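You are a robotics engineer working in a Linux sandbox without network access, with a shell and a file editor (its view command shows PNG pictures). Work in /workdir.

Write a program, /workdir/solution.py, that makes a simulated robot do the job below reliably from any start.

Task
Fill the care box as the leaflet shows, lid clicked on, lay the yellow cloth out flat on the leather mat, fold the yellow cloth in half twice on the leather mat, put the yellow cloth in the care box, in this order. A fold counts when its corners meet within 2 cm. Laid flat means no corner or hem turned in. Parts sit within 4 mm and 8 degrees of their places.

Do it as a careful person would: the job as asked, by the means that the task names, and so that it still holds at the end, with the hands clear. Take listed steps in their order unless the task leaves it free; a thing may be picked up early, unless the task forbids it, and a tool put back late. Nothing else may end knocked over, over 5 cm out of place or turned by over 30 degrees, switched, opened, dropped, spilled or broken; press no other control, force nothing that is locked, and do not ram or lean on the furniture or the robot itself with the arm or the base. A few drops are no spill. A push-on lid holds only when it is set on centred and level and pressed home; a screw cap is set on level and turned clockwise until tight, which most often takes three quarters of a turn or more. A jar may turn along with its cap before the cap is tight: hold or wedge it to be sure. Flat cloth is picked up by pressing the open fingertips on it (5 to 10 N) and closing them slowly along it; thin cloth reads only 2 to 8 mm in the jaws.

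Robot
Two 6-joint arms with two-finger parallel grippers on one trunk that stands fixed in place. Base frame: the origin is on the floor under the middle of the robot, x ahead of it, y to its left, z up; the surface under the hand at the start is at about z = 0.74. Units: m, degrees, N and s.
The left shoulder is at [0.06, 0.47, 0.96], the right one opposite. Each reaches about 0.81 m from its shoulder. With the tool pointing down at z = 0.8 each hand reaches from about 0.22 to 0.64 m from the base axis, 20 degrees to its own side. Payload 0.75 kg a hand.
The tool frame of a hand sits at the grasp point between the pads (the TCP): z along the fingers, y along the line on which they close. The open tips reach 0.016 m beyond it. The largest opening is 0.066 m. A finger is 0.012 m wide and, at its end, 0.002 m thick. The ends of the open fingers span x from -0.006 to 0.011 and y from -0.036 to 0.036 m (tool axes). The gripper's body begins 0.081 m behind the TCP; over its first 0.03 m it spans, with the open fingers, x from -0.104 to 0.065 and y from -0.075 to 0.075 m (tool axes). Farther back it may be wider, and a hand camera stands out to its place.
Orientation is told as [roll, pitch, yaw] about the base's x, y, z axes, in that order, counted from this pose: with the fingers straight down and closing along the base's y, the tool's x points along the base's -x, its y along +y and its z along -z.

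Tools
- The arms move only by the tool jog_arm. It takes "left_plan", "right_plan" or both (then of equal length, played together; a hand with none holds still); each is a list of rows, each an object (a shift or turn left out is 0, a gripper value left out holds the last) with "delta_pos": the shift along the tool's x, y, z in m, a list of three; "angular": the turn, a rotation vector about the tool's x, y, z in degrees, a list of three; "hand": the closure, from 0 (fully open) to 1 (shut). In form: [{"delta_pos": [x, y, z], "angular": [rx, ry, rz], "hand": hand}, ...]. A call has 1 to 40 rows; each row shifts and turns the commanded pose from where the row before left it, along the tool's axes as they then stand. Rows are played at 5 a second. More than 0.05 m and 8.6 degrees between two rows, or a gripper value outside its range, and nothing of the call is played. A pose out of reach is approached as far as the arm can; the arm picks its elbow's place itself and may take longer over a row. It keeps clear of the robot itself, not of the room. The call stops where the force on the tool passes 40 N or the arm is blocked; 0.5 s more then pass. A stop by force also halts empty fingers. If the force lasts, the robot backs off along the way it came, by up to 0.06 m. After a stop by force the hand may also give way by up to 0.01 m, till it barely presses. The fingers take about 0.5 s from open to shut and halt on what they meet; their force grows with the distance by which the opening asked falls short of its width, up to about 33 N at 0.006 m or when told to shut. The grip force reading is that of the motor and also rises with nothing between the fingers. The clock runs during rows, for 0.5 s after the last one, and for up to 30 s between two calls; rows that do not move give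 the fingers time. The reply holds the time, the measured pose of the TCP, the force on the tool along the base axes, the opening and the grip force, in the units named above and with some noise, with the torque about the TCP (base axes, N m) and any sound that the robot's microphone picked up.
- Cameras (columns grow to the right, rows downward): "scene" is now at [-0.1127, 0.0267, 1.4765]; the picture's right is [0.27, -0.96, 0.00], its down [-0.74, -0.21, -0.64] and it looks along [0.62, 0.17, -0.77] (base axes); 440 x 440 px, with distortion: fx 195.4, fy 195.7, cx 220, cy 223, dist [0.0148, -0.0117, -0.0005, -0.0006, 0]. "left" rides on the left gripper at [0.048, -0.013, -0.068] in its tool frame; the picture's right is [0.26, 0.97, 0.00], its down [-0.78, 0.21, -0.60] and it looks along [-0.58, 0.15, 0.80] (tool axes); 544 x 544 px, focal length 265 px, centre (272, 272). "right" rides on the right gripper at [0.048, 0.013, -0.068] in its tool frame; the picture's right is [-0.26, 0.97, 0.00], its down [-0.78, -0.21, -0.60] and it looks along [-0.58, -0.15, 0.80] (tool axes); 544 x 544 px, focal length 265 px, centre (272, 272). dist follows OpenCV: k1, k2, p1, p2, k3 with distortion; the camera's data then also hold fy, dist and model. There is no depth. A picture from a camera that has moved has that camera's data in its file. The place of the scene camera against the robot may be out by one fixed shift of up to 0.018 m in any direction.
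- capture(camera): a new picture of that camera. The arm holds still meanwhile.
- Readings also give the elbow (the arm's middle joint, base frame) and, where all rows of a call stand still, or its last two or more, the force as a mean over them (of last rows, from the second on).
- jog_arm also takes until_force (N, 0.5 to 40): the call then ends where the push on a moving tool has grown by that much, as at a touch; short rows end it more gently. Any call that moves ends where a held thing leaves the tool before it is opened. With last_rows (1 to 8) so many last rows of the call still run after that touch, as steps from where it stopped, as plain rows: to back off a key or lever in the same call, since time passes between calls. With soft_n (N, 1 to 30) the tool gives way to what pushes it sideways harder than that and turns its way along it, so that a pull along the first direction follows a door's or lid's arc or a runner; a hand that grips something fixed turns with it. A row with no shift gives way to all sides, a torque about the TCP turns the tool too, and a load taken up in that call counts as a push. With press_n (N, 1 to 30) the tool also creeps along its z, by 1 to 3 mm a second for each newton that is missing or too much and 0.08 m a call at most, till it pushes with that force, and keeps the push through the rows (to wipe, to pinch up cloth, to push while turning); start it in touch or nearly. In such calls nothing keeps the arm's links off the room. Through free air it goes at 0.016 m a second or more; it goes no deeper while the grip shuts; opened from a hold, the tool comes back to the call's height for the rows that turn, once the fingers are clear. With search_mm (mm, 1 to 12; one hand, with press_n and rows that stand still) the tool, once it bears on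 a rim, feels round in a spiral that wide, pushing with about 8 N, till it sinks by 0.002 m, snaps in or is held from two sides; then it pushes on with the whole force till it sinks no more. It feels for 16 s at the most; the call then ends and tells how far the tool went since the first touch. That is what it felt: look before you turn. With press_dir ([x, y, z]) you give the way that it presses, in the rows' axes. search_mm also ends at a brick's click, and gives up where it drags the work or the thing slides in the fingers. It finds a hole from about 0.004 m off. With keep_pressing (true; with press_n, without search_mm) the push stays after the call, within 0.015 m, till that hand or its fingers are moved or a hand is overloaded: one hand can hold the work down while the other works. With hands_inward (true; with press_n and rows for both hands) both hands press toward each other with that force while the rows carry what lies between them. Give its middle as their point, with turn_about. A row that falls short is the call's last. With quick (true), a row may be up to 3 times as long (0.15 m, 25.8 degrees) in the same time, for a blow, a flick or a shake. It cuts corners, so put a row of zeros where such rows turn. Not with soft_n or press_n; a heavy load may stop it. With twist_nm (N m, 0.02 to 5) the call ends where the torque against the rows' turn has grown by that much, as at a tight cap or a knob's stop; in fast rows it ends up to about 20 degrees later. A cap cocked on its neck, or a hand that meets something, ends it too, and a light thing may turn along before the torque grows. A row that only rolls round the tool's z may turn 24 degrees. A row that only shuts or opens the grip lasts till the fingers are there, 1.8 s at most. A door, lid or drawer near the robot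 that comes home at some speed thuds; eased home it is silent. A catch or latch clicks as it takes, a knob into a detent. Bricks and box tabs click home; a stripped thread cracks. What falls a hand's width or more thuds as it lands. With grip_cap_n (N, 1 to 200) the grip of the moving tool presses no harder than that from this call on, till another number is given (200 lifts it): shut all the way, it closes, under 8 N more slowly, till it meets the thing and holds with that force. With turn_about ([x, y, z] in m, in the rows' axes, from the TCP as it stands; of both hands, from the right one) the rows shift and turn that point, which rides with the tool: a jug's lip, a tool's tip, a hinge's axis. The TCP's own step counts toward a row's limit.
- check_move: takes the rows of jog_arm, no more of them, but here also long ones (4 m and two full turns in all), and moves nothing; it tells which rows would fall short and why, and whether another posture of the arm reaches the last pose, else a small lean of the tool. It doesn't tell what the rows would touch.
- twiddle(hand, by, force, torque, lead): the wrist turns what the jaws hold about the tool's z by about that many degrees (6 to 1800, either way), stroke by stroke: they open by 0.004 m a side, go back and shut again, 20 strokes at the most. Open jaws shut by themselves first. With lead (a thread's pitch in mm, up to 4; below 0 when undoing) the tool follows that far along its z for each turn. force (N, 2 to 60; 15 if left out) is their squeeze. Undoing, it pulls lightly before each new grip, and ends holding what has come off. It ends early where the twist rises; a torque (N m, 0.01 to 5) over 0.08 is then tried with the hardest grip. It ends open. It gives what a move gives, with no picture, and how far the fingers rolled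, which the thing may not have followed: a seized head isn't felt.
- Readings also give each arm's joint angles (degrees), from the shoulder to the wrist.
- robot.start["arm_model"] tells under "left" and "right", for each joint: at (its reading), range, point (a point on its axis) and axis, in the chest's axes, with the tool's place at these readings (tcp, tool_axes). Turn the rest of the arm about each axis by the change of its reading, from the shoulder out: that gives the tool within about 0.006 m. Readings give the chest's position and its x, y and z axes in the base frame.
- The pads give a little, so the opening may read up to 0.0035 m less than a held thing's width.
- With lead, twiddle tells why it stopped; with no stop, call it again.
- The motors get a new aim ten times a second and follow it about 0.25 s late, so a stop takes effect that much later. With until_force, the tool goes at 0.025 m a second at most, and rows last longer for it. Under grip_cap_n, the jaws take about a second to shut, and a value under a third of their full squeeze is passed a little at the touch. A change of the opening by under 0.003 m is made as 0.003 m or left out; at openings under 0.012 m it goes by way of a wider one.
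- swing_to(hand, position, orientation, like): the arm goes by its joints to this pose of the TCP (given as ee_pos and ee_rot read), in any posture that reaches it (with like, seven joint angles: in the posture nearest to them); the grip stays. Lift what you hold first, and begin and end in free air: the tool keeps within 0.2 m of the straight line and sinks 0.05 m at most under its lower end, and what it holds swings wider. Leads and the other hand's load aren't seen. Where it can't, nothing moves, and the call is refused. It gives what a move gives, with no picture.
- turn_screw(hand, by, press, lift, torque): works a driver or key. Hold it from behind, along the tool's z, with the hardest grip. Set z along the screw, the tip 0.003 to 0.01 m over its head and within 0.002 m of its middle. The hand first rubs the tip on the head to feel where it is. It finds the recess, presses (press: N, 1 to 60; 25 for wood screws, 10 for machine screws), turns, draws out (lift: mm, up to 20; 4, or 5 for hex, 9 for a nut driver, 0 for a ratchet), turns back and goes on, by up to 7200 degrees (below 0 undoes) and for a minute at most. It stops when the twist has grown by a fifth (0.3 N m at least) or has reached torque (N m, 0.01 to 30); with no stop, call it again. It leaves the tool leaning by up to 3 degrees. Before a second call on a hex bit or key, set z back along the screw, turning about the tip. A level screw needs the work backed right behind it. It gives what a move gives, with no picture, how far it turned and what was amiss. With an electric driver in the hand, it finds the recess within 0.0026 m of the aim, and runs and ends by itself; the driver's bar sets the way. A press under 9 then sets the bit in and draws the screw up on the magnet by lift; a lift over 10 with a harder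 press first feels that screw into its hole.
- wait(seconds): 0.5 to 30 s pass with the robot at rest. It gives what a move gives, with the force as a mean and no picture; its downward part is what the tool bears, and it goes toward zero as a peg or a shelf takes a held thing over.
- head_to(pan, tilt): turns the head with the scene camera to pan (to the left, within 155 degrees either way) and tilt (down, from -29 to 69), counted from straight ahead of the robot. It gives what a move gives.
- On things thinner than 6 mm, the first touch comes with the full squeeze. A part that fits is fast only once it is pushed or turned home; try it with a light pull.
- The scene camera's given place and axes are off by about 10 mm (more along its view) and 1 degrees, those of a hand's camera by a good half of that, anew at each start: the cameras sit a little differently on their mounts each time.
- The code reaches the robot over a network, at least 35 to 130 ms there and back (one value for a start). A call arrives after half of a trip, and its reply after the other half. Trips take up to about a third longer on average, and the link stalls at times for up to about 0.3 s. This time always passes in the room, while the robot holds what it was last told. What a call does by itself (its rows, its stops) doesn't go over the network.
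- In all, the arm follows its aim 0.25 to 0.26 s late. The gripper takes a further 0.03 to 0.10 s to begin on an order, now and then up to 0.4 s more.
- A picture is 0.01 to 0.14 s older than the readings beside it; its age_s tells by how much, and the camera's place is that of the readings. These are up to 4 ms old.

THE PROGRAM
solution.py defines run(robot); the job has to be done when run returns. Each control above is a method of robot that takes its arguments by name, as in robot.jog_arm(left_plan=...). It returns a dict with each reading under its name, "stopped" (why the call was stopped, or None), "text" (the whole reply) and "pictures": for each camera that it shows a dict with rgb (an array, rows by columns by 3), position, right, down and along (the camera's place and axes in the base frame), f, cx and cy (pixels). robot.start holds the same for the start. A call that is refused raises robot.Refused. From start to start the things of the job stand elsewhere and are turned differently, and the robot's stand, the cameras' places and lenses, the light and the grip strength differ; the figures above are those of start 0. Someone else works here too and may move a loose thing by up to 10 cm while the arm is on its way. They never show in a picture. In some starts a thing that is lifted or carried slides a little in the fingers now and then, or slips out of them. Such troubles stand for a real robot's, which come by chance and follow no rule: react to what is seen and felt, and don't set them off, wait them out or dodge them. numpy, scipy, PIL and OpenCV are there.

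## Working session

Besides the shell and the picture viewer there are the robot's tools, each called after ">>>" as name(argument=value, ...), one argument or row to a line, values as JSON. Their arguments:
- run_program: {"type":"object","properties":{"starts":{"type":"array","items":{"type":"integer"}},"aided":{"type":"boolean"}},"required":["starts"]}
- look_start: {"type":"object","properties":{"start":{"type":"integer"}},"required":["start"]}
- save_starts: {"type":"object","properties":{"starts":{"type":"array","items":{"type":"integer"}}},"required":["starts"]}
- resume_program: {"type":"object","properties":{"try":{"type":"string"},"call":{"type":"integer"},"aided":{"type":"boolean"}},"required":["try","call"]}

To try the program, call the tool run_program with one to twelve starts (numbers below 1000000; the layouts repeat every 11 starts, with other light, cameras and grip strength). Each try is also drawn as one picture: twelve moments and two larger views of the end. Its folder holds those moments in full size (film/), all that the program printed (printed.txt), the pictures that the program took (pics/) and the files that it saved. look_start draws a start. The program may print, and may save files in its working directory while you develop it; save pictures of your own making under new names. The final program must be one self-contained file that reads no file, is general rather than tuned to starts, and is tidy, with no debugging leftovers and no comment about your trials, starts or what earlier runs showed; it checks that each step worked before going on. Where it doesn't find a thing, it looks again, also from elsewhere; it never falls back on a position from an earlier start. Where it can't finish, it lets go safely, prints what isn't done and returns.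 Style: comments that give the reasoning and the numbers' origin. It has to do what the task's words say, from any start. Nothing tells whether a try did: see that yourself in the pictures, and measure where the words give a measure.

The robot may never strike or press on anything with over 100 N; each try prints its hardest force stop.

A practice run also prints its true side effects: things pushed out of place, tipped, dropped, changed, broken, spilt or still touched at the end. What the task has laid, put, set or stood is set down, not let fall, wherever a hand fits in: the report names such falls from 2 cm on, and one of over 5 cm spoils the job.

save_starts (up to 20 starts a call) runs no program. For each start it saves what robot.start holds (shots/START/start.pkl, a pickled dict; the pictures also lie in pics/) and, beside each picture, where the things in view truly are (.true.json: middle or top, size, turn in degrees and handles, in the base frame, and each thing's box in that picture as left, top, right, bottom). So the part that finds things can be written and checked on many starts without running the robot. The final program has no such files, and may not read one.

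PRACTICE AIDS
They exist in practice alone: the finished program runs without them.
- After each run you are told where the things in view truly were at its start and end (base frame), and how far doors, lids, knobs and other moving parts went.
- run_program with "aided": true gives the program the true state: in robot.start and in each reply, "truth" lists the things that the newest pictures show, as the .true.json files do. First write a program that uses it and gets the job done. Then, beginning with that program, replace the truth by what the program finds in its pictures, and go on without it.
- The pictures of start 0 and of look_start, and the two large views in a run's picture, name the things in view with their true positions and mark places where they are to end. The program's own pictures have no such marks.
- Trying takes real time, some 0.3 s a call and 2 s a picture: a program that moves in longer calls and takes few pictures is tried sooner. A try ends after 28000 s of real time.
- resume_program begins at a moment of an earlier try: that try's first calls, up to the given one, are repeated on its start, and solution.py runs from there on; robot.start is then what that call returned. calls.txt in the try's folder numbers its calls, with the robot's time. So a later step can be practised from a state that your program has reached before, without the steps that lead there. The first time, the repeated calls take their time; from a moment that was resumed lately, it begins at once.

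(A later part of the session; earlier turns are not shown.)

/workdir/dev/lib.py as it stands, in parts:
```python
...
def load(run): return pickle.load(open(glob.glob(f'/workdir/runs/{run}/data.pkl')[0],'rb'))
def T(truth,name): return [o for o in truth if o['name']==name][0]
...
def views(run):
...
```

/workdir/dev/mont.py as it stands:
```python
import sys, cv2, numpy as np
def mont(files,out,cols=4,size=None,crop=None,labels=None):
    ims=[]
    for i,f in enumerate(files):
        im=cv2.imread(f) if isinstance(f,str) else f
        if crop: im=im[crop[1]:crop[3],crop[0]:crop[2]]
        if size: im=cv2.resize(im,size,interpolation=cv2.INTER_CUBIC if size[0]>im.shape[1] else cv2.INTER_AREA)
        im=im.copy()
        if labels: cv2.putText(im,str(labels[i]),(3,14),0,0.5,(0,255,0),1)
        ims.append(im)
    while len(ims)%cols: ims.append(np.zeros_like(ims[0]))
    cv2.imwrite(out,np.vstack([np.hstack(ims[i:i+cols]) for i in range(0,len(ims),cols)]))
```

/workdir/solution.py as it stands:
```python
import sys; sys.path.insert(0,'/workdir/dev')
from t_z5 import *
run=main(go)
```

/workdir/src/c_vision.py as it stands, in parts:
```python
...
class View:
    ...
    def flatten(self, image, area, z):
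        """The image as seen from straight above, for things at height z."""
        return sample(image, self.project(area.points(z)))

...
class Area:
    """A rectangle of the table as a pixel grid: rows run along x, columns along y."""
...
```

View /workdir/dev/m.png

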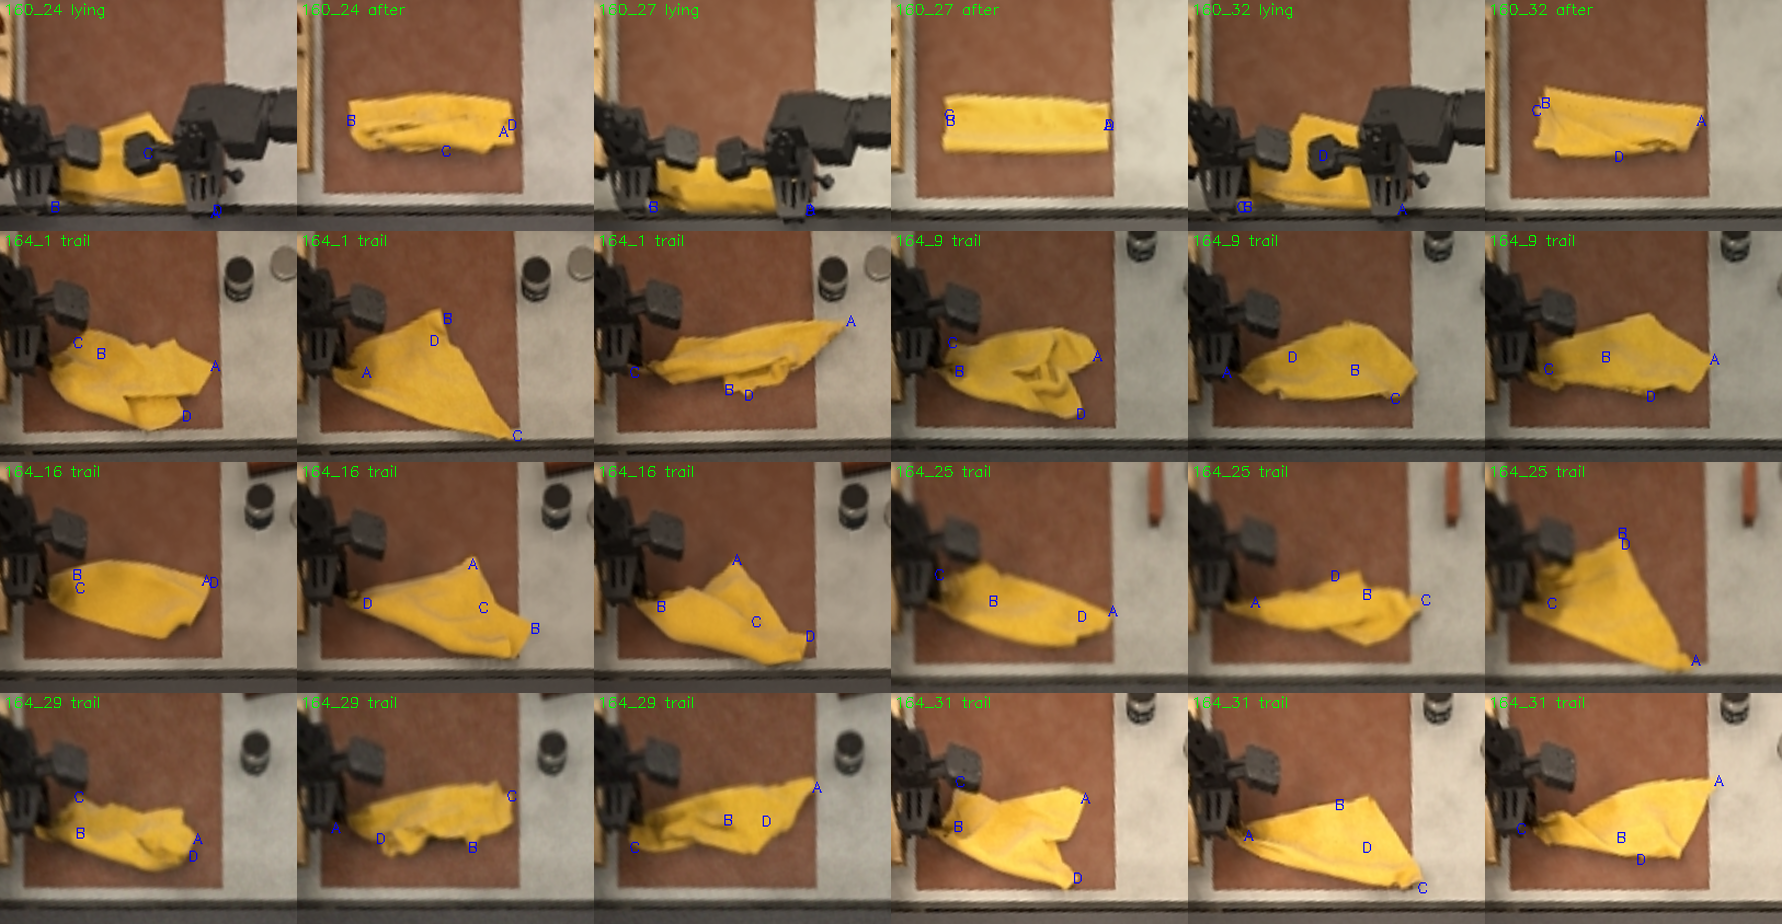

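```bash
cd /workdir; for s in 9 16 23 25 29 31 1 22; do echo "== $s"; grep -B9 -m1 'cloth slipped\|P triangle' runs/164_start$s/notes.txt | tail -8 | cut -c1-130 | sed 's/  */ /g' | tr '\n' '|'; echo; done; n=$(grep -m1 'cloth slipped' runs/164_start9/notes.txt | cut -d' ' -f1); sed -n "$((n-8)),$((n+2))p" runs/164_start9/calls.txt | cut -c1-200; python3 - <<'E'
import sys; sys.path.insert(0,'/workdir/dev')
from lib import *
import re
for s in (9,16,25,29,31):
    d=load(f'164_start{s}'); n=int([l for l in open(f'/workdir/runs/164_start{s}/notes.txt') if 'cloth slipped' in l][0].split()[0])
    for e in d['log']:
        if n-1<=e['n']<=n: print(s,e['n'],e['h'],e['rows'],e['before'][0].round(3),e['read'][0].round(3),e['cmd'][0].round(3),str(e['stop'])[:70])
E
```

```text
== 9
309 pinch left [ 3.2 -3.8 1.8] 0 0|310 width 0.0024|313 trailed 316|314 P trail A [384, 1] D [-66, 118] CB [-21, 105] 768|320 tip right [388.0, 3.0] 99|327 pinch right [1.9 3.1 1. ] 8 0|328 width 0.002|329 the cloth slipped; trying again|
== 16
308 pinch left [ 3. -3.7 1.4] 0 0|309 width 0.0022|312 trailed 294|313 P trail A [441, 160] D [-140, -134] B [-86, 139, 29] C [-114, -34, 10] 792|319 tip right [304.0, 30.0] 113|326 pinch right [0.8 2.9 1.6] 0 0|327 width 0.0022|328 the cloth slipped; trying again|
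== 23
312 pinch left [ 4.8 -2.7 1.3] 0 0|313 width 0.0025|316 trailed 250|317 P trail A [291, 192] D [28, -35] CB [-5, 6] 782|323 tip right [345.0, 73.0] 82|330 pinch right [3.5 5.9 1.6] 19 0|332 width 0.0068|333 the cloth slipped; trying again|
== 25
336 pinch left [ 1.9 -1.1 3. ] 0 0|337 width 0.0024|340 trailed 296|341 P trail A [257, 35] D [213, 130] CB [-128, 130] 780|347 tip right [254.0, 40.0] 84|354 pinch right [1.8 2.5 1. ] 0 0|355 width 0.0021|357 the cloth slipped; trying again|
== 29
321 pinch left [ 1.6 -2.8 1.4] 0 0|322 width 0.0031|325 trailed 314|326 P trail A [446, 12] D [-61, 95] CB [-50, 171] 780|332 tip right [454.0, 15.0] 103|339 pinch right [1.5 4.2 0.6] 34 0|340 width 0.0024|341 the cloth slipped; trying again|
== 31
315 pinch left [-2. -9.5 -0.6] 0 0|316 width 0.0024|319 trailed 328|320 P trail A [458, -6] D [-143, 143] CB [17, 182] 785|326 tip right [462.0, -4.0] 110|339 pinch right [-3.3 3.7 0.7] 37 1|340 width 0.0022|341 the cloth slipped; trying again|
== 1
311 pinch left [ 0.1 -1.8 5.4] 0 0|313 width 0.002|316 trailed 359|317 P trail A [455, -49] D [-135, 188] CB [31, 171] 779|320 tip right [452.0, -38.0] 107|327 pinch right [ 2. 1.3 -4.2] 12 0|328 width 0.0034|334 P triangle A [301, -76] D [178, 180] CB [-180, 193] 779|
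== 22
94 STOP 94 in row 6 (left hand): the held thing left the tool|95 width 0.0018|98 trailed 332|99 P trail A [375, 350] D [15, -180] CB [-25, -184] 788|102 tip right [380.0, -18.0] 119|109 pinch right [ 0.5 1.2 -0.5] 0 0|110 width 0.0022|116 P triangle A [298, 308] D [153, -181] CB [-163, -180] 775|
321 524.3 s jog_arm
322 525.1 s jog_arm
323 525.9 s jog_arm
324 526.7 s jog_arm
325 527.5 s jog_arm
326 528.5 s jog_arm
327 530.2 s jog_arm
328 534.1 s jog_arm
329 542.3 s jog_arm
330 543.1 s jog_arm
331 543.9 s jog_arm
9 328 right 8 [0.38  0.04  0.761] [0.38  0.042 0.761] [0.38  0.042 0.759] False
9 329 left 38 [0.353 0.325 0.83 ] [0.291 0.26  0.779] [0.279 0.267 0.777] False
9 329 right 38 [0.38  0.042 0.761] [ 0.291 -0.022  0.77 ] [ 0.29  -0.018  0.775] False
16 327 right 8 [0.296 0.05  0.762] [0.294 0.054 0.762] [0.29  0.047 0.763] False
16 328 left 40 [0.359 0.319 0.833] [0.293 0.244 0.779] [0.285 0.249 0.777] False
16 328 right 40 [0.294 0.054 0.762] [ 0.294 -0.024  0.772] [ 0.29  -0.027  0.78 ] False
25 357 left 41 [0.359 0.315 0.832] [0.288 0.24  0.779] [0.285 0.241 0.776] False
25 357 right 41 [0.261 0.072 0.759] [ 0.292 -0.016  0.77 ] [ 0.294 -0.021  0.776] False
29 340 right 8 [0.446 0.038 0.763] [0.447 0.041 0.763] [0.44  0.035 0.762] False
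29 341 left 39 [0.36  0.324 0.834] [0.291 0.259 0.779] [0.287 0.257 0.778] False
29 341 right 39 [0.447 0.041 0.763] [ 0.293 -0.034  0.765] [ 0.283 -0.035  0.773] False
31 340 right 8 [0.441 0.024 0.758] [0.446 0.026 0.758] [0.437 0.02  0.761] False
31 341 left 38 [0.362 0.323 0.83 ] [0.293 0.263 0.778] [0.29  0.263 0.777] False
31 341 right 38 [0.446 0.026 0.758] [ 0.29  -0.032  0.764] [ 0.284 -0.035  0.778] False
```

```bash
cd /workdir; python3 - <<'E'
import sys; sys.path.insert(0,'/workdir/dev')
from lib import *
import re
ims=[];lab=[]
for s in (9,16,25,29,31):
    d,V=views(f'164_start{s}'); n=int([l for l in open(f'/workdir/runs/164_start{s}/notes.txt') if 'cloth slipped' in l][0].split()[0])
    print(s,[(e['n'],e['h'],e['rows']) for e in d['log'] if n<e['n']<=n+2])
    i=[i for i,p in enumerate(d['pics']) if p['n']>n][0]; p=d['pics'][i]
    j=[i for i,p in enumerate(d['pics']) if p['n']<n and p['cam']=='right'][-1]
    ims.append(d['pics'][j]['rgb'][...,::-1].copy()); lab.append(str(s))
    v=V(i); A=Area((0.15,-0.15),(0.65,0.35),0.002)
    ims.append(np.clip(v.flatten(v.rgb,A,0.745),0,255).astype(np.uint8)[::-1,::-1,::-1].copy()); lab.append('after')
    print((np.array(T(p['truth'],'yellow cloth')['own_corners'])*1000).round().astype(int).tolist())
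mont(ims,'/workdir/dev/m.png',cols=4,size=(300,300),labels=lab)
E
grep -n "def move_both" -A28 src/b_motion.py; grep -n "def play" -A48 src/b_motion.py
```

```text
9 [(330, 'right', 1), (331, 'left', 1)]
[[255, -55, 747], [500, 35, 753], [428, 39, 744], [483, -48, 764]]
16 [(329, 'right', 1), (330, 'left', 1)]
[[416, -110, 742], [518, 123, 746], [420, -52, 741], [259, -24, 760]]
25 [(358, 'right', 1), (359, 'left', 1)]
[[269, -47, 745], [512, -9, 765], [381, 57, 744], [494, 8, 770]]
29 [(342, 'right', 1), (343, 'left', 1)]
[[236, -46, 741], [518, -19, 751], [369, 87, 743], [497, -93, 745]]
31 [(342, 'right', 1), (343, 'left', 1)]
[[259, -52, 761], [504, -48, 741], [451, 152, 743], [500, -99, 742]]
214:    def move_both(self, *way, step=0.03, **options):
215-        """Moves both hands in step through {hand: (position, axes)} way points."""
216-        poses, last = {h: [] for h in HANDS}, dict(self.aim)
217-        for goal in way:
218-            goal = {h: (np.asarray(goal[h][0], float), goal[h][1]) for h in HANDS}
219-            count = max(len(self.line(h, last[h], goal[h], step)) for h in HANDS)
220-            for hand in HANDS:
221-                poses[hand] += self.line(hand, last[hand], goal[hand], step, count=count)
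222-            last = goal
223-        return self.play({h: self.rows(h, poses[h]) for h in HANDS}, **options)
224-
225-    def settle(self, *hands, within=0.0015, tries=4):
226-        """Trims the command until the hands are read at their aims."""
227-        for _ in range(tries):
228-            plans = {}
229-            for hand in hands:
230-                arm, (pos, axes), (now, now_axes) = self.arms[hand], self.aim[hand], self.pose(hand)
231-                if norm(pos - now) > within or norm(rot_vec(axes @ now_axes.T)) > 7 * within:
232-                    miss = wrap(arm.inverse(pos, axes) - arm.inverse(now, now_axes))
233-                    self.trim[hand] = np.clip(self.trim[hand] + 0.8 * miss, -4, 4)
234-                    plans[hand] = self.rows(hand, [self.aim[hand]])
235-            if not plans:
236-                return
237-            self.play(plans)
238-
239-    def set_opening(self, hands, opening, rows=1, **options):
240-        plans = {}
241-        for hand in hands:
242-            widths = np.linspace(self.width(hand), opening, rows + 1)[1:]
165:    def play(self, plans, **options):
166-        """Plays rows for one or both hands.  Returns whether they ended early."""
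167-        count = max(len(rows) for rows in plans.values())
168-        for first in range(0, count, 40):
169-            size = min(40, count - first)
170-            call = {h + "_plan": (rows[first:first + size] + [{}] * size)[:size] for h, rows in plans.items()}
171-            self.state = self.robot.jog_arm(**call, **options)
172-            self.heard += self.state.get("heard") or ""
173-            if self.state["stopped"]:
174-                break
175-        # A row that falls short ends the call for both hands, and only the distance left over tells of it.
176-        # The height is not known while a press has moved the command.
177-        self.short = any(norm((self.command[hand][0] - self.reading(hand)[0])
178-                              * [1, 1, "press_n" not in options and self.pressed_at[hand] == np.inf]) > 0.04 for hand in plans)
179-        if self.short and not self.state["stopped"] and "until_force" not in options: note("SHORT", [(h, (1000 * self.pose(h)[0]).round().tolist(), (1000 * self.aim[h][0]).round().tolist()) for h in plans])
180-        for hand in plans:
181-            height = self.pose(hand)[0][2]
182-            sunk = (height - self.aim[hand][0][2]) * UP
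183-            if self.state["stopped"] or self.short:
184-                self.resync(hand)
185-            elif "press_n" in options or height > self.pressed_at[hand] + 0.005:
186-                # A press moves the command down by itself; how far past the contact shows once the hand has risen.
187-                self.command[hand] = self.command[hand][0] + sunk, self.command[hand][1]
188-                arm, self.pressed_at[hand] = self.arms[hand], np.inf
189-                if "press_n" in options:
190-                    self.aim[hand], self.pressed_at[hand] = raised(self.aim[hand], sunk[2]), height
191-                else:                           # the trim's upward part goes too, or both would grow with every press
192-                    pos, axes = arm.shifted(*self.aim[hand], self.trim[hand])
193-                    extra = pos[2] - self.aim[hand][0][2]
194-                    self.command[hand] = raised(self.command[hand], -extra)
195-                    self.trim[hand] = wrap(arm.inverse(pos - extra * UP, axes) - arm.inverse(*self.aim[hand]))
196-                self.angles[hand] = arm.inverse(*arm.read_pose(*self.aim[hand])) + self.trim[hand]
197-        return self.state["stopped"] or self.short
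198-
199-    def move(self, hand, *way, step=0.04, opening=None, **options):
200-        """Moves one hand through (position, axes) way points."""
201-        poses = []
202-        for pos, axes in way:
203-            start = poses[-1] if poses else self.aim[hand]
204-            poses += self.line(hand, start, (np.asarray(pos, float), axes), step)
205-        rows = self.rows(hand, poses)
206-        if opening is not None:
207-            rows[0]["hand"] = 1 - opening / MAX_OPEN
208-        return self.play({hand: rows}, **options)
209-
210-    def shift(self, hand, by, **options):
211-        pos, axes = self.aim[hand]
212-        return self.move(hand, (pos + by, axes), **options)
213-
```

View /workdir/dev/m.png

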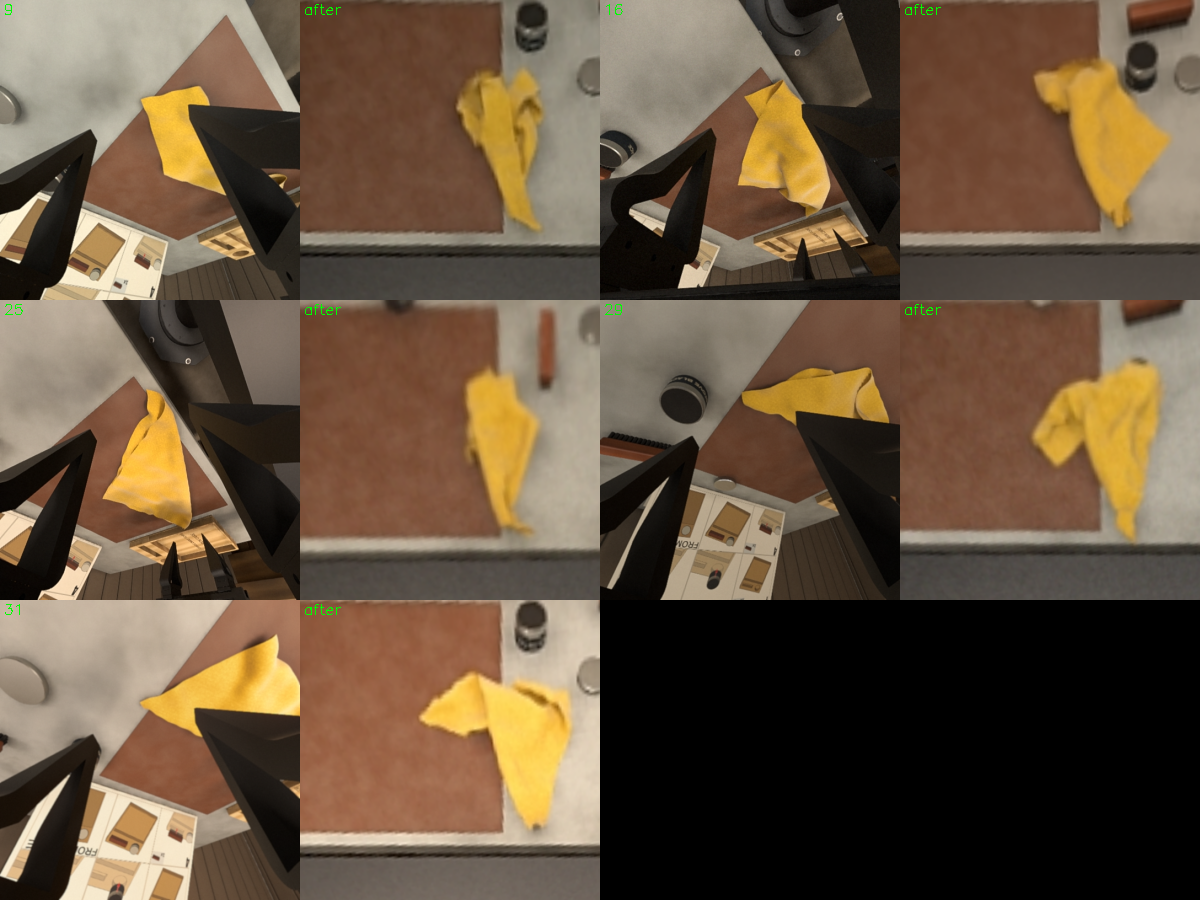

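```bash
cd /workdir; for r in 160 164; do for d in runs/${r}_*; do t0=$(stat -c %Y $d/solution.py); t1=$(stat -c %Y $d/data.pkl 2>/dev/null); s=$(tail -1 $d/calls.txt | awk '{print $2}'); echo -n "${d#runs/}:$((t1-t0))/$s  "; done; echo; done; grep -n -i 'box' runs/165_start26/printed.txt | head; python3 - <<'E'
import sys; sys.path.insert(0,'/workdir/dev')
from lib import *
d=load('165_start26'); last=None
for p in d['pics']:
    b=[o for o in p['truth'] or [] if 'box' in o['name']]
    if b:
        c=np.array(b[0].get('centre',b[0].get('top')))[:2].round(3).tolist()
        if c!=last: print(p['n'],p['tag'],c)
        last=c
E
cat src/c_vision.py | head -5; cat dev/build.py; cat dev/t_all.py
```

```text
160_start22:1177/798.0  160_start23:1058/722.7  160_start24:2498/1803.3  160_start25:1122/763.9  160_start26:1041/714.4  160_start27:1459/1068.7  160_start28:1228/867.7  160_start29:2300/1767.8  160_start30:1461/1030.6  160_start31:1164/879.9  160_start32:1875/1289.7  160_start33:1024/731.8  
164_start0:123/67.8  164_start1:1359/590.6  164_start12:132/74.0  164_start16:1319/590.7  164_start22:1424/590.9  164_start23:1449/592.7  164_start25:1462/590.6  164_start26:150/70.0  164_start29:1390/599.9  164_start31:1356/590.3  164_start5:1345/590.4  164_start9:1362/590.2  
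3 _box find_box overview [0.489, 0.428]
23 _box find_box overview [0.439, 0.503]
149 fold_once look look [0.5, 0.523]
# ----------------------------------------------------------------------------
# Pictures
# ----------------------------------------------------------------------------
def soft(x):
    """A smooth step from 0 to 1 around x = 0."""
"""assembles solution.py from src, without the development lines"""
import glob,re,sys
parts=[]
for f in sorted(glob.glob('/workdir/src/[a-z]_*.py')):
    L=[l for l in open(f).read().split('\n') if not re.search(r'^\s*(note|probe|tell|snap)\(|: note\(|self\.best=|self\.dbg=',l)]
    parts.append('\n'.join(L).strip('\n'))
out=sys.argv[1] if len(sys.argv)>1 else '/workdir/solution.py'
open(out,'w').write('\n\n\n'.join(parts)+'\n'); compile(open(out).read(),out,'exec'); print(out,len(open(out).read().split('\n')),'lines')
from ex import *
def tr(x,tag):
    """true corners by the newest picture"""
    if not x.r.truth: return
    c=[o for o in x.r.truth if o['name']=='yellow cloth']
    if not c: return note('TRUE',tag,'unseen')
    c=c[0]; C=np.array(c['own_corners'])
    g=lambda i,j:((C[i]-C[j])[:2]*1000).round().astype(int).tolist()
    note('TRUE',tag,(C*1000).round().astype(int).tolist(),c.get('lies_open'),c.get('top_z'),'' if tag=='flat' else [g(0,3),g(1,2)]+([] if tag=='once' else [g(0,1),g(3,2)]))
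def kit(x):
    k=Kit(x.b,x.e)
    for part in (TIN,LID,BRUSH):
        k.fill(part); note('IN',part.name)
    x.b.park(); note('KIT DONE')
def cloth(x):
    c=Cloth(x.b,x.e); c.stow(c.fold()); tr(x,'in'); x.b.park()
```

```bash
cd /workdir; cat src/h_kit.py; head -50 runs/165_start26/notes.txt | cut -c1-140 | grep -v 'width\|pinch'; python3 - <<'E'
import sys; sys.path.insert(0,'/workdir/dev')
from lib import *
d,V=views('165_start26'); ims=[];lab=[]
for i,p in enumerate(d['pics']):
    if p['cam']=='scene' and p['n']<160:
        v=V(i); A=Area((0.2,0.0),(0.7,0.7),0.002); ims.append(np.clip(v.flatten(v.rgb,A,0.75),0,255).astype(np.uint8)[::-1,::-1,::-1].copy()); lab.append(str(p['n']))
mont(ims,'/workdir/dev/m.png',cols=4,size=(350,250),labels=lab)
E
```

```text
# ----------------------------------------------------------------------------
# Filling the box
# ----------------------------------------------------------------------------
# The lowest spots of a leaning hand, in tool axes: its camera, its body's edge, its fingers' backs.
HAND_SPOTS = np.array([[0.07, y, -0.055] for y in (-0.025, 0, 0.025)]
                      + [[0.065, y, -0.081] for y in steps(0.075, 0.03)]
                      + [[0.004, side * (0.036 + 0.4 * s), TIP - s] for side in (1, -1) for s in (0, 0.02, 0.04)])
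HAND_BODY = np.array([[x, y, -0.081] for x in (-0.104, 0.065) for y in (-0.075, 0.075)])
BENCH_BEYOND_MAT = 0.442     # the top of a higher bench begins 0.455 left of the mat's middle
CLUTTER_TOP = 0.057      # above the table: the heap of cloth and the candle arm


def grip_pose(part, place, axes):
    """The pose in which the fingers cross the part's middle, their lower corners clear of the table."""
    tilt = np.radians(attitude_parts(axes)[1])
    hold = min(part.hold, part.height - 0.001 - 0.005 * np.sin(tilt))
    return at_tips(place[:3] - hold * UP + unit(at_height(axes[:, 2], 0)) * hold / 2 * np.tan(tilt), axes)


class Clutter:
    """Where tall things stand, by a scene picture."""

    def __init__(self, view):
        self.view, self.area = view, TABLE_AREA
        tall = view.mask("dark") + view.mask("brush") + view.mask("cloth")
        self.tall = np.float32(view.flatten(tall, self.area, TABLE_Z + 0.02) > 0.5)
        self.tall[:int(0.04 / self.area.cell)] = 0           # the dark floor before the table

    def lift_over(self, points, part, place):
        """How far the points have to rise to clear all but the part itself."""
        local = (points - place[:3]) @ about_z(place[3])
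        own = np.hypot(np.maximum(abs(local[:, 0]) - (part.length or 0) / 2, 0), local[:, 1]) < part.width / 2 + 0.025
        under = (self.area.look_up(self.tall, points) > 0.3) & ~own
        return np.max(TABLE_Z + CLUTTER_TOP - points[under, 2], initial=0.0)


class Kit:
    """Clears the mat of the box, and puts the tin, its lid and the brush into it."""

    def __init__(self, body, eyes):
        self.body, self.eyes = body, eyes
        self.clutter = self.stand = self.missed = None
        self.last_seen = {}

    # -- the box ---------------------------------------------------------------
    def place_box(self):
        """Slides the box to the mat's left side, recesses away from the robot, all in the left arm's reach."""
        body, eyes = self.body, self.eyes
        goal = np.array([0.45, eyes.mat[1] + MAT_SIZE[1] / 2 + BOX_SIZE[0] / 2 + 0.017, 0, -90])
        for _ in range(6):
            box = eyes.find_box()
            gap = np.r_[goal[:2] - box[:2], 0, wrap(goal[3] - box[3])]
            if norm(gap[:2]) < 0.015 and abs(gap[3]) < 5:
                return
            way = self.box_drag(box, gap)
            body.travel("left", *raised(way[0], 0.035), opening=0.03)
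            body.settle("left")
            if not body.lower("left", way[0], above=0.015) and 0.003 < body.shut("left", 200) < 0.009:
                body.move("left", *(raised(pose, 0.002) for pose in way[1:]), step=0.015)
                body.settle("left")
            body.back_off("left")
        raise Trouble("the box could not be moved off the mat")

    def box_drag(self, box, gap):
        """Poses of a hand that holds one of the tray's walls, for as much of the way as it reaches."""
        arm, bench = self.body.arms["left"], self.eyes.mat[1] + BENCH_BEYOND_MAT
        walls = [([side * 0.105, 0], 90) for side in (1, -1)] + [([0, -0.142], 0)]
        beyond = max(placed(box, BOX_EDGES[0])[:, 1].max() + 0.003 - bench, 0.03)      # the box passes under that top
        for share in (1.0, 0.5, 0.25):
            ways = []
            for (wall, across), flip, bow in itertools.product(walls, (0, 180), (0, 0.04, 0.08)):
                way, left_most = [], []
                for t in np.linspace(0, share, 13):
                    # It turns before it is quite there, and if need be on a bow away from the side bench.
                    now = box[:4] + gap * [t, t * t if gap[1] > 0 else t, 0, min(1.25 * t, 1)]
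                    now[1] -= bow * np.sin(np.pi * t)
                    pos, axes = at_tips(placed(now, [*wall, -0.012]), attitude(now[3] + across + flip))
                    way.append((pos, axes))
                    left_most += [*(pos + HAND_BODY @ axes.T)[:, 1], placed(now, BOX_EDGES[0])[:, 1].max() - beyond]
                rolls = np.array([arm.inverse(*pose)[5] for pose in way])
                if all(arm.reaches(*pose) for pose in way) and abs(np.diff(rolls)).max() < 90 and max(left_most) < bench:
                    ways.append((abs(rolls).max() + 100 * (across == 0) + 2000 * bow, way))
            if ways:
                return min(ways, key=lambda way: way[0])[1]
        raise Trouble("the box is out of reach")

    # -- taking a part ---------------------------------------------------------
    def look_round(self):
        """Notes the clutter, and a free spot on the mat where both hands can reach."""
        view = self.eyes.overview()
        self.clutter = Clutter(view)
        edge, z = self.eyes.mat[1] - MAT_SIZE[1] / 2, self.eyes.mat[2]
        spots = [np.array([x, edge + y, z]) for x, y in ((0.41, 0.055), (0.34, 0.09), (0.41, 0.12), (0.34, 0.16))]
        free = [sample(view.mask("mat"), view.project(np.r_[circle(spot, 0.04, z, 12)[0], circle(spot, 0.02, z, 6)[0]]))
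                .mean() > 0.85 for spot in spots]
        self.stand = spots[np.argmax(free)]
        return view

    def stand_pose(self, hand, part, tilt):
        out = self.body.arms[hand].outward(self.stand)
        return grip_pose(part, self.stand + part.height * UP, attitude(out, tilt, out))

    def best_grip(self, part, place):
        """The left hand upright if it reaches.  Else a hand leans, about its closing line only."""
        options, arm = [], self.body.arms["left"]
        yaws = place[3] + np.array([0, 180]) if part.length else arm.outward(place) + steps(60, 20)
        for yaw in yaws:
            pose = grip_pose(part, place, attitude(yaw))
            if arm.reaches(*pose) and arm.reaches(*raised(pose, 0.05)):
                # A fallen brush is taken with its bristles to the hand's left, as stand_up() needs.
                wrong = part is FALLEN_BRUSH and yaw != place[3]
                options.append((0.05 * abs(wrap(yaw - arm.outward(place))) + 30 * wrong - 60, "left", pose))
        for (hand, arm), off in itertools.product(self.body.arms.items(), range(-60, 61, 5)):
            toward = arm.outward(place) + off
            skew = abs(wrap(toward - place[3], 180)) if part.length else 0     # the fingers turn it as they shut
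            for tilt in range(2, part.steepest + 1 if skew <= 50 else 0):
                pose = grip_pose(part, place, attitude(toward, tilt, toward))
                if arm.reaches(*pose) and arm.reaches(*self.stand_pose(hand, part, tilt)):
                    options.append((tilt + 0.1 * abs(off) + 0.35 * skew, hand, pose))
                    break
        if not options:
            raise Miss(f"the {part.name} is out of reach")
        return min(options, key=lambda o: o[0] + 1500 * self.clutter.lift_over(
            o[2][0] + HAND_SPOTS @ o[2][1].T, part, place))[1:]

    def hover(self, part, place):
        """Looks at the part from right above its grip.  Returns its form and place, the hand and its pose."""
        body, form, hand = self.body, part, None
        for _ in range(4):
            before, (hand, pose) = hand, self.best_grip(form, place)
            if before not in (None, hand):
                body.park(before)
            body.travel(hand, *raised(pose, form.hold + 0.04), opening=MAX_OPEN)
            found = self.eyes.identify(part, self.eyes.shoot(hand), place, self.missed)
            if found is None:
                break
            form, place = found
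            new_hand, new_pose = self.best_grip(form, place)
            if new_hand == hand and norm(new_pose[0] - pose[0]) < 0.015 and norm(rot_vec(new_pose[1] @ pose[1].T)) < 0.4:
                return form, place, hand, new_pose
        body.park()
        return None

    def find(self, part):
        """Tries where the part was last seen, then the scene picture, then the hand cameras' wider views."""
        def places():
            if part.name in self.last_seen:
                yield self.last_seen.pop(part.name)
            yield from self.eyes.candidates(part, [self.look_round()], 2)
            yield from self.eyes.candidates(part, self.eyes.wide_views() + [self.look_round()], 4)
        for place in places():
            try:
                found = self.hover(part, place)
            except Miss:
                continue
            if found:
                return found
        raise Miss(f"the {part.name} was not found within reach")

    def holds(self, hand, part):
        # The pads give, so the opening reads up to 0.0035 less than the width.
        return -0.0035 < self.body.width(hand) - part.width < 0.001 and self.body.state[hand + "_finger_force"] > 8

    def take(self, hand, part, pose):
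        body = self.body
        body.move(hand, raised(pose, part.hold + 0.012), step=0.02)
        body.settle(hand)
        if body.lower(hand, pose):
            raise Miss(f"the fingers came down on the {part.name}")
        body.settle(hand, within=0.001, tries=2)
        body.shut(hand, 20 if part is LID else 200)
        self.missed = None if self.holds(hand, part) else part       # seen from its bristles' side, a fallen brush seems to stand
        if self.missed:
            raise Miss(f"the {part.name} was not gripped")

    def carry(self, hand, part, *way, step=0.025):
        if self.body.move(hand, *way, step=step) or not self.holds(hand, part):
            raise Miss(f"the {part.name} slipped")

    def set_down(self, hand, part, pose, yaw):
        body = self.body
        self.carry(hand, part, raised(pose, 0.005), step=0.015)
        body.settle(hand, within=0.002)
        body.move(hand, raised(pose, -0.001))
        body.back_off(hand)
        self.last_seen[part.name] = np.array([*(self.stand + part.height * UP), yaw, 0, 0])
        if hand == "right":
            body.park(hand)

    def bring_near(self, hand, part, place):
        """Carries a part to the free spot, no higher than the things on the way ask for."""
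        start = self.body.aim[hand]
        goal = self.stand_pose(hand, part, attitude_parts(start[1])[1])
        arm, routes = self.body.arms[hand], []
        rim = circle((0, 0), max(part.width, part.length or 0) / 2 + 0.005, 0, 12)[0]
        for bow in (0, 0.04, -0.04, 0.08):
            middle = (start[0] + goal[0]) / 2
            out = arm.outward(middle)           # from here on the hand leans in the arm's plane
            middle = middle + bow * heading(out), attitude(out, attitude_parts(start[1])[1], out)
            poses = self.body.line(hand, start, middle, 0.02) + self.body.line(hand, middle, goal, 0.02)
            spots = [np.r_[pos + HAND_SPOTS @ axes.T, at_height(pos, TABLE_Z) + rim] for pos, axes in poses]
            lift = max(self.clutter.lift_over(np.concatenate(spots), part, place), 0.011,
                       max(self.eyes.ground(pos) for pos, _ in poses) - TABLE_Z + 0.009)
            if bow == 0 or arm.reaches(*middle):
                routes.append((lift + 0.05 * abs(bow), [raised(pose, lift) for pose in (start, middle, goal)]))
        self.carry(hand, part, *min(routes, key=lambda route: route[0])[1])
        self.set_down(hand, part, goal, attitude_parts(goal[1])[0])

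    def stand_up(self, place, pose):
        """Rights a fallen brush: each hand rolls 45 degrees, and the right one takes its back from the left."""
        body, yaw = self.body, attitude_parts(pose[1])[0]
        if abs(wrap(yaw - place[3])) > 90:      # the wrist cannot turn to it yet
            self.take("left", FALLEN_BRUSH, pose)
            return self.bring_near("left", FALLEN_BRUSH, place)
        self.take("left", FALLEN_BRUSH, (pose[0] + 0.025 * heading(yaw), pose[1]))
        top, rolled = self.stand + 0.05 * UP, attitude(0, 45, -90)
        lying = rolled @ FINGERS_DOWN           # the fallen brush's axes, as held
        held = at_tips(top + lying @ [0.025, 0, -FALLEN_BRUSH.hold], rolled)
        self.carry("left", FALLEN_BRUSH, raised(body.aim["left"], 0.03), raised(held, 0.01), held)
        body.settle("left")
        back = top + lying @ [-0.025, -FALLEN_BRUSH.width / 2, -FALLEN_BRUSH.height / 2]
        standing, leant = attitude(0, 45, 90) @ FINGERS_DOWN, attitude(0, 25, 0)
        meet = at_tips(back + standing @ [0, 0, -BRUSH.hold], standing @ leant)
        away = meet[0] + 0.05 * standing[:, 2], meet[1]
        body.travel("right", *away, opening=0.05)
        body.settle("right")
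        body.move("right", meet, step=0.012)
        body.settle("right")
        body.shut("right", 200)
        if not self.holds("right", BRUSH):
            body.set_opening(["right"], 0.05)
            body.move("right", away, step=0.015)
            body.park("right")
            self.set_down("left", FALLEN_BRUSH, grip_pose(FALLEN_BRUSH, self.stand + [0.025, 0, 0.024], attitude(0)), 0)
            raise Miss("the brush was not handed over")
        body.set_opening(["left"], 0.055)
        body.shift("left", 0.06 * lying[:, 2], step=0.015)
        body.park("left")
        out = body.arms["right"].outward(self.stand)
        goal = grip_pose(BRUSH, self.stand + BRUSH.height * UP - 0.025 * heading(out), attitude(out, 25, out))
        self.carry("right", BRUSH, raised(goal, 0.02))
        return self.set_down("right", BRUSH, goal, out)

    def fetch(self, part):
        """Ends with the part upright in the left hand."""
        for _ in range(5):
            form, place, hand, pose = self.find(part)
            upright = attitude_parts(pose[1])[1] < 1
            if upright and form is FALLEN_BRUSH:
                self.stand_up(place, pose)
                continue
            if upright and part.length:         # a little off its middle, both ends are in the picture
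                pose = pose[0] + 0.006 * pose[1][:, 0], pose[1]
            self.take(hand, form, pose)
            if upright:
                return
            self.bring_near(hand, form, place)
        raise Miss(f"the {part.name} could not be brought within reach")

    # -- putting a part in -----------------------------------------------------
    def seat(self, part):
        """Where the middle of the part's top belongs.  The lid's top is 0.002 thick."""
        height = TIN.height + 0.002 if part is LID else part.height
        return placed(self.eyes.box, [*(SLOT if part.length else POCKET), height - BOX_HEIGHT + BOX_FLOOR + 0.001])

    def line_up(self, part, yaw):
        """Sees the held part and the box in one picture.  Returns the pose that seats it, or None."""
        body, eyes = self.body, self.eyes
        view = eyes.shoot("left")
        box = eyes.fit_box(view, eyes.box)
        held, share = part.measure_held(view)
        note("   held", (1000 * held[:3]).round(1), held[3:].round(), round(share, 2), box is None or ((box - eyes.box)[:4] * [1e3, 1e3, 1e3, 1]).round(1))
        if share < 0.45 or abs(held[5]) > 12 or (box is None and not part.length):
            return None
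        if not part.length:                     # the brush hides its slot, but has room to spare in it
            eyes.box = box
        axes = attitude(yaw) @ FINGERS_DOWN @ frame(held)[1].T @ FINGERS_DOWN
        pose = self.seat(part) - axes @ FINGERS_DOWN @ held[:3], axes
        return pose if pose[0][2] - TIP > eyes.box[2] + 0.0005 else None       # slid up so far, the fingers would bear

    def lower_in(self, part, seated, depth):
        """Lowers a part that is lined up.  Returns whether it went down.

        The tin and the lid have under a millimetre of play.  Tipped, they dip one
        edge past the rim while still 0.004 off; drawn against the rim they centre
        themselves, and are then set level.
        """
        body, side = self.body, unit(at_height(seated[1][:, 1], 0))      # `side` points to the bench
        low_edge = self.seat(part) + (depth - part.height) * UP - part.width / 2 * side
        start = raised(seated, depth)

        def tipped(angle, aside, sunk):
            turn = rot(np.radians(angle) * np.cross(side, UP))
            return low_edge + turn @ (start[0] - low_edge) + aside * side - sunk * UP, turn @ start[1]

        angle, aside = (0, 0) if part.length else (7, 0.004 if part is TIN else -0.004)
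        body.move("left", tipped(angle, aside, -0.003), step=0.004)
        body.settle("left", within=0.001)
        body.move("left", tipped(angle, aside, 0.005), tipped(angle, -0.7 * aside, 0.005),
                  tipped(angle / 2, -0.5 * aside, 0.006), tipped(0, -0.4 * aside, 0.007), tipped(0, 0, 0.009), step=0.002)
        note("   hook", ((body.pose("left")[0] - body.aim["left"][0]) * 1000).round(1))
        if body.pose("left")[0][2] > start[0][2] - 0.004:
            return False
        body.move("left", raised(seated, -0.003), step=0.003)
        note("   down", ((body.pose("left")[0] - seated[0]) * 1000).round(1))
        return body.pose("left")[0][2] < seated[0][2] + 0.0045

    def put_in(self, part):
        body, eyes = self.body, self.eyes
        self.fetch(part)
        start, depth = body.aim["left"], 0.009 if part is LID else BOX_HEIGHT - BOX_FLOOR
        yaw = eyes.box[3] + (0 if part.length else 90)
        pose = grip_pose(part, self.seat(part), attitude(yaw))
        over = raised(pose, depth + 0.02)
        beside = np.array([over[0][0] - 0.05, eyes.box[1] - BOX_SIZE[0] / 2 - 0.08, over[0][2]]), over[1]
        if start[0][1] < beside[0][1]:          # low over the free mat, where a slip does no harm
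            self.carry("left", part, raised(start, 0.011), (at_height(beside[0], start[0][2] + 0.011), over[1]), beside)
        else:
            self.carry("left", part, (at_height(start[0], max(start[0][2], over[0][2])), start[1]))
        body.settle("left", within=0.004)       # the load may hold it down, and it has to clear the box
        self.carry("left", part, over, raised(pose, depth + 0.009))
        for along in (0, 0, 0.003, -0.003) if part.length else (0, 0, 0):       # the brush's lengthwise place is the least sure
            body.settle("left", within=0.002, tries=2)
            pose = self.line_up(part, yaw)
            if pose is None or not self.holds("left", part):
                break
            pose = pose[0] + along * heading(yaw), pose[1]
            if self.lower_in(part, pose, depth):
                body.back_off("left")
                return
            self.carry("left", part, raised(pose, depth + 0.009), step=0.008)
        if self.holds("left", part):            # it sits askew in the fingers, or the box is not where it was
            goal = self.stand_pose("left", part, 0)
            self.carry("left", part, raised(body.aim["left"], 0.025))
            self.carry("left", part, (at_height(goal[0], body.aim["left"][0][2]), goal[1]))
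            self.set_down("left", part, goal, attitude_parts(goal[1])[0])
        raise Miss(f"the {part.name} did not go in")

    def is_in(self, part):
        """Looks down on the part's place, from two sides if need be."""
        body, eyes = self.body, self.eyes
        for yaw in (-45, 0):
            if yaw == 0:
                eyes.find_box()
            body.travel("left", *at_tips(self.seat(part) + 0.06 * UP, attitude(eyes.box[3] + 90 + yaw)), opening=MAX_OPEN)
            view = eyes.shoot("left")
            box = eyes.fit_box(view, eyes.box, least=30)
            if box is not None:
                eyes.box = box
                seat = self.seat(part)
                place, share = part.measure(view, seat, 0.01, (box[3],))
                note("   check", part.name, (1000 * (place[:3] - seat)).round(1), place[3:].round(1), round(share, 2), round(part.looks_right(view, place), 2))
                if share * part.looks_right(view, place) > 0.45 and norm((place[:3] - seat) * [1, 1, 0.5]) < 0.0045:
                    return True
        return False

    def press_lid(self):
        """Presses the lid's middle with the shut fingertips."""
        body = self.body
        pose = at_tips(self.seat(LID) - 0.002 * heading(0), attitude(0))     # the hand gives way outwards
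        body.travel("left", *raised(pose, 0.025), opening=0.0)
        body.lower("left", raised(pose, 0.004), above=0.006)
        for force in (15, 28):
            if "snap" not in body.heard:
                body.press("left", force, [{}] * 8)
        body.shift("left", 0.06 * UP, step=0.02)
        body.back_off("left")

    def fill(self, part):
        """Puts one part in and checks it; whatever goes wrong, it is looked for and taken afresh."""
        for _ in range(6):
            try:
                self.place_box()
                self.look_round()
                self.body.heard = ""
                self.put_in(part)
                if part is LID and "snap" not in self.body.heard:
                    self.press_lid()
                if self.is_in(part) and (part is not LID or "snap" in self.body.heard):
                    return
                if "snap" in self.body.heard and part is LID:
                    break                       # taking the lid again would pull the tin out with it
                self.last_seen[part.name] = np.array([*self.seat(part), self.eyes.box[3], 0, 0])
            except Miss as miss:
                print(f"{miss}; trying again")
                self.body.back_off(*HANDS)
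        raise Trouble(f"the {part.name} is not in its place")
28 rough [ 0.406 -0.156  0.748] 0.21 heap
37    tips [[499.0, -226.0], [330.0, -150.0]]
41    take left [332.0, -151.0] True [22, -79]
53    take right [488.0, -232.0] True [128, -147]
61    yaws {'right': np.float64(-90.00000000000003), 'left': np.float64(-90.0)}
64    lying 0.69
89 flat 0.967 [284, 290, 291, 284] [412, 400] [98, 108, 102, 107] [439, 180] -3 TRUE 0.97 z749 [286, 287, 292, 293, 403, 416]
109 taut 0.968 [288, 290, 290, 288] [405, 413] [100, 100, 100, 105] [449, 176] 0 TRUE 0.97 z749 [409, 413]
139    P up A [435, 324] D [-6, 0] CB [-15, -1] 908
142    q [[-37, 18, -20], [-2, 22, -29]] [750, 752]
152 once 0.493 [140, 294, 148, 297] [331, 326] [81, 103, 100, 98] [403, 173] 2 TRUE 0.5 z755 [1, 3]
153    P once A [463, 319] D [-3, 0] CB [-1, 0] 755
162    P shut A [463, 319] D [-3, 0] CB [-5, 2] 764
168    P landed A [458, 323] D [-3, 0] B [-5, -67, 30] C [-3, -48, 6] 795
171    EDGE -3.0 3.6 []
183    P mid A [458, 323] D [-3, 0] B [-9, -5, 4] C [-6, -23, 1] 763
183 laid 0.260 [151, 153, 145, 147] [205, 215] [105, 96, 98, 99] [404, 239] 7 TRUE 0.27 z763 [3, 8, 10, 18, 23, 24]
183 twice 0.260 [151, 153, 145, 147] [205, 215] [105, 96, 98, 99] [404, 239] 7 TRUE 0.27 z763 [3, 8, 10, 18, 23, 24]
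184    P end A [458, 323] D [-3, 0] B [-9, -5, 4] C [-6, -23, 1] 763
196    P hung A [517, 314] D [-6, -18] B [16, -16, 5] C [23, -9, 25] 903
208    P h_shake A [436, 325] D [9, -17] B [-3, -10, 4] C [-18, -9, 2] 773
208 hung 0.246 [152, 154, 130, 138] [202, 203] [98, 93, 115, 112] [390, 239] 8 TRUE 0.26 z773 [10, 14, 15, 19, 20, 28]
216    pin [ 3. 12.  5.] 38
233    P h_smooth A [442, 325] D [12, -17] B [0, -10, 2] C [-6, -7, 2] 759
233 smoothed 0.246 [149, 148, 131, 141] [206, 196] [104, 91, 120, 113] [391, 240] 4 TRUE 0.26 z759 [7, 9, 10, 14, 21, 21]
253    P unfolded A [432, 276] D [12, -15] CB [53, -3] 769
253 once 0.400 [137, 236, 131, 234] [278, 263] [112, 114, 123, 104] [393, 142] 5 TRUE 0.4 z769 [19, 53]
270    P up A [465, 317] D [-16, -31] CB [2, -2] 931
273    q [[-50, 19, -1], [-12, 31, -19]] [748, 753]
284    P redraped A [434, 317] D [29, -35] CB [4, 9] 773
284 once 0.400 [137, 261, 123, 223] [275, 272] [97, 100, 98, 94] [396, 183] -2 TRUE 0.41 z773 [10, 45]
```

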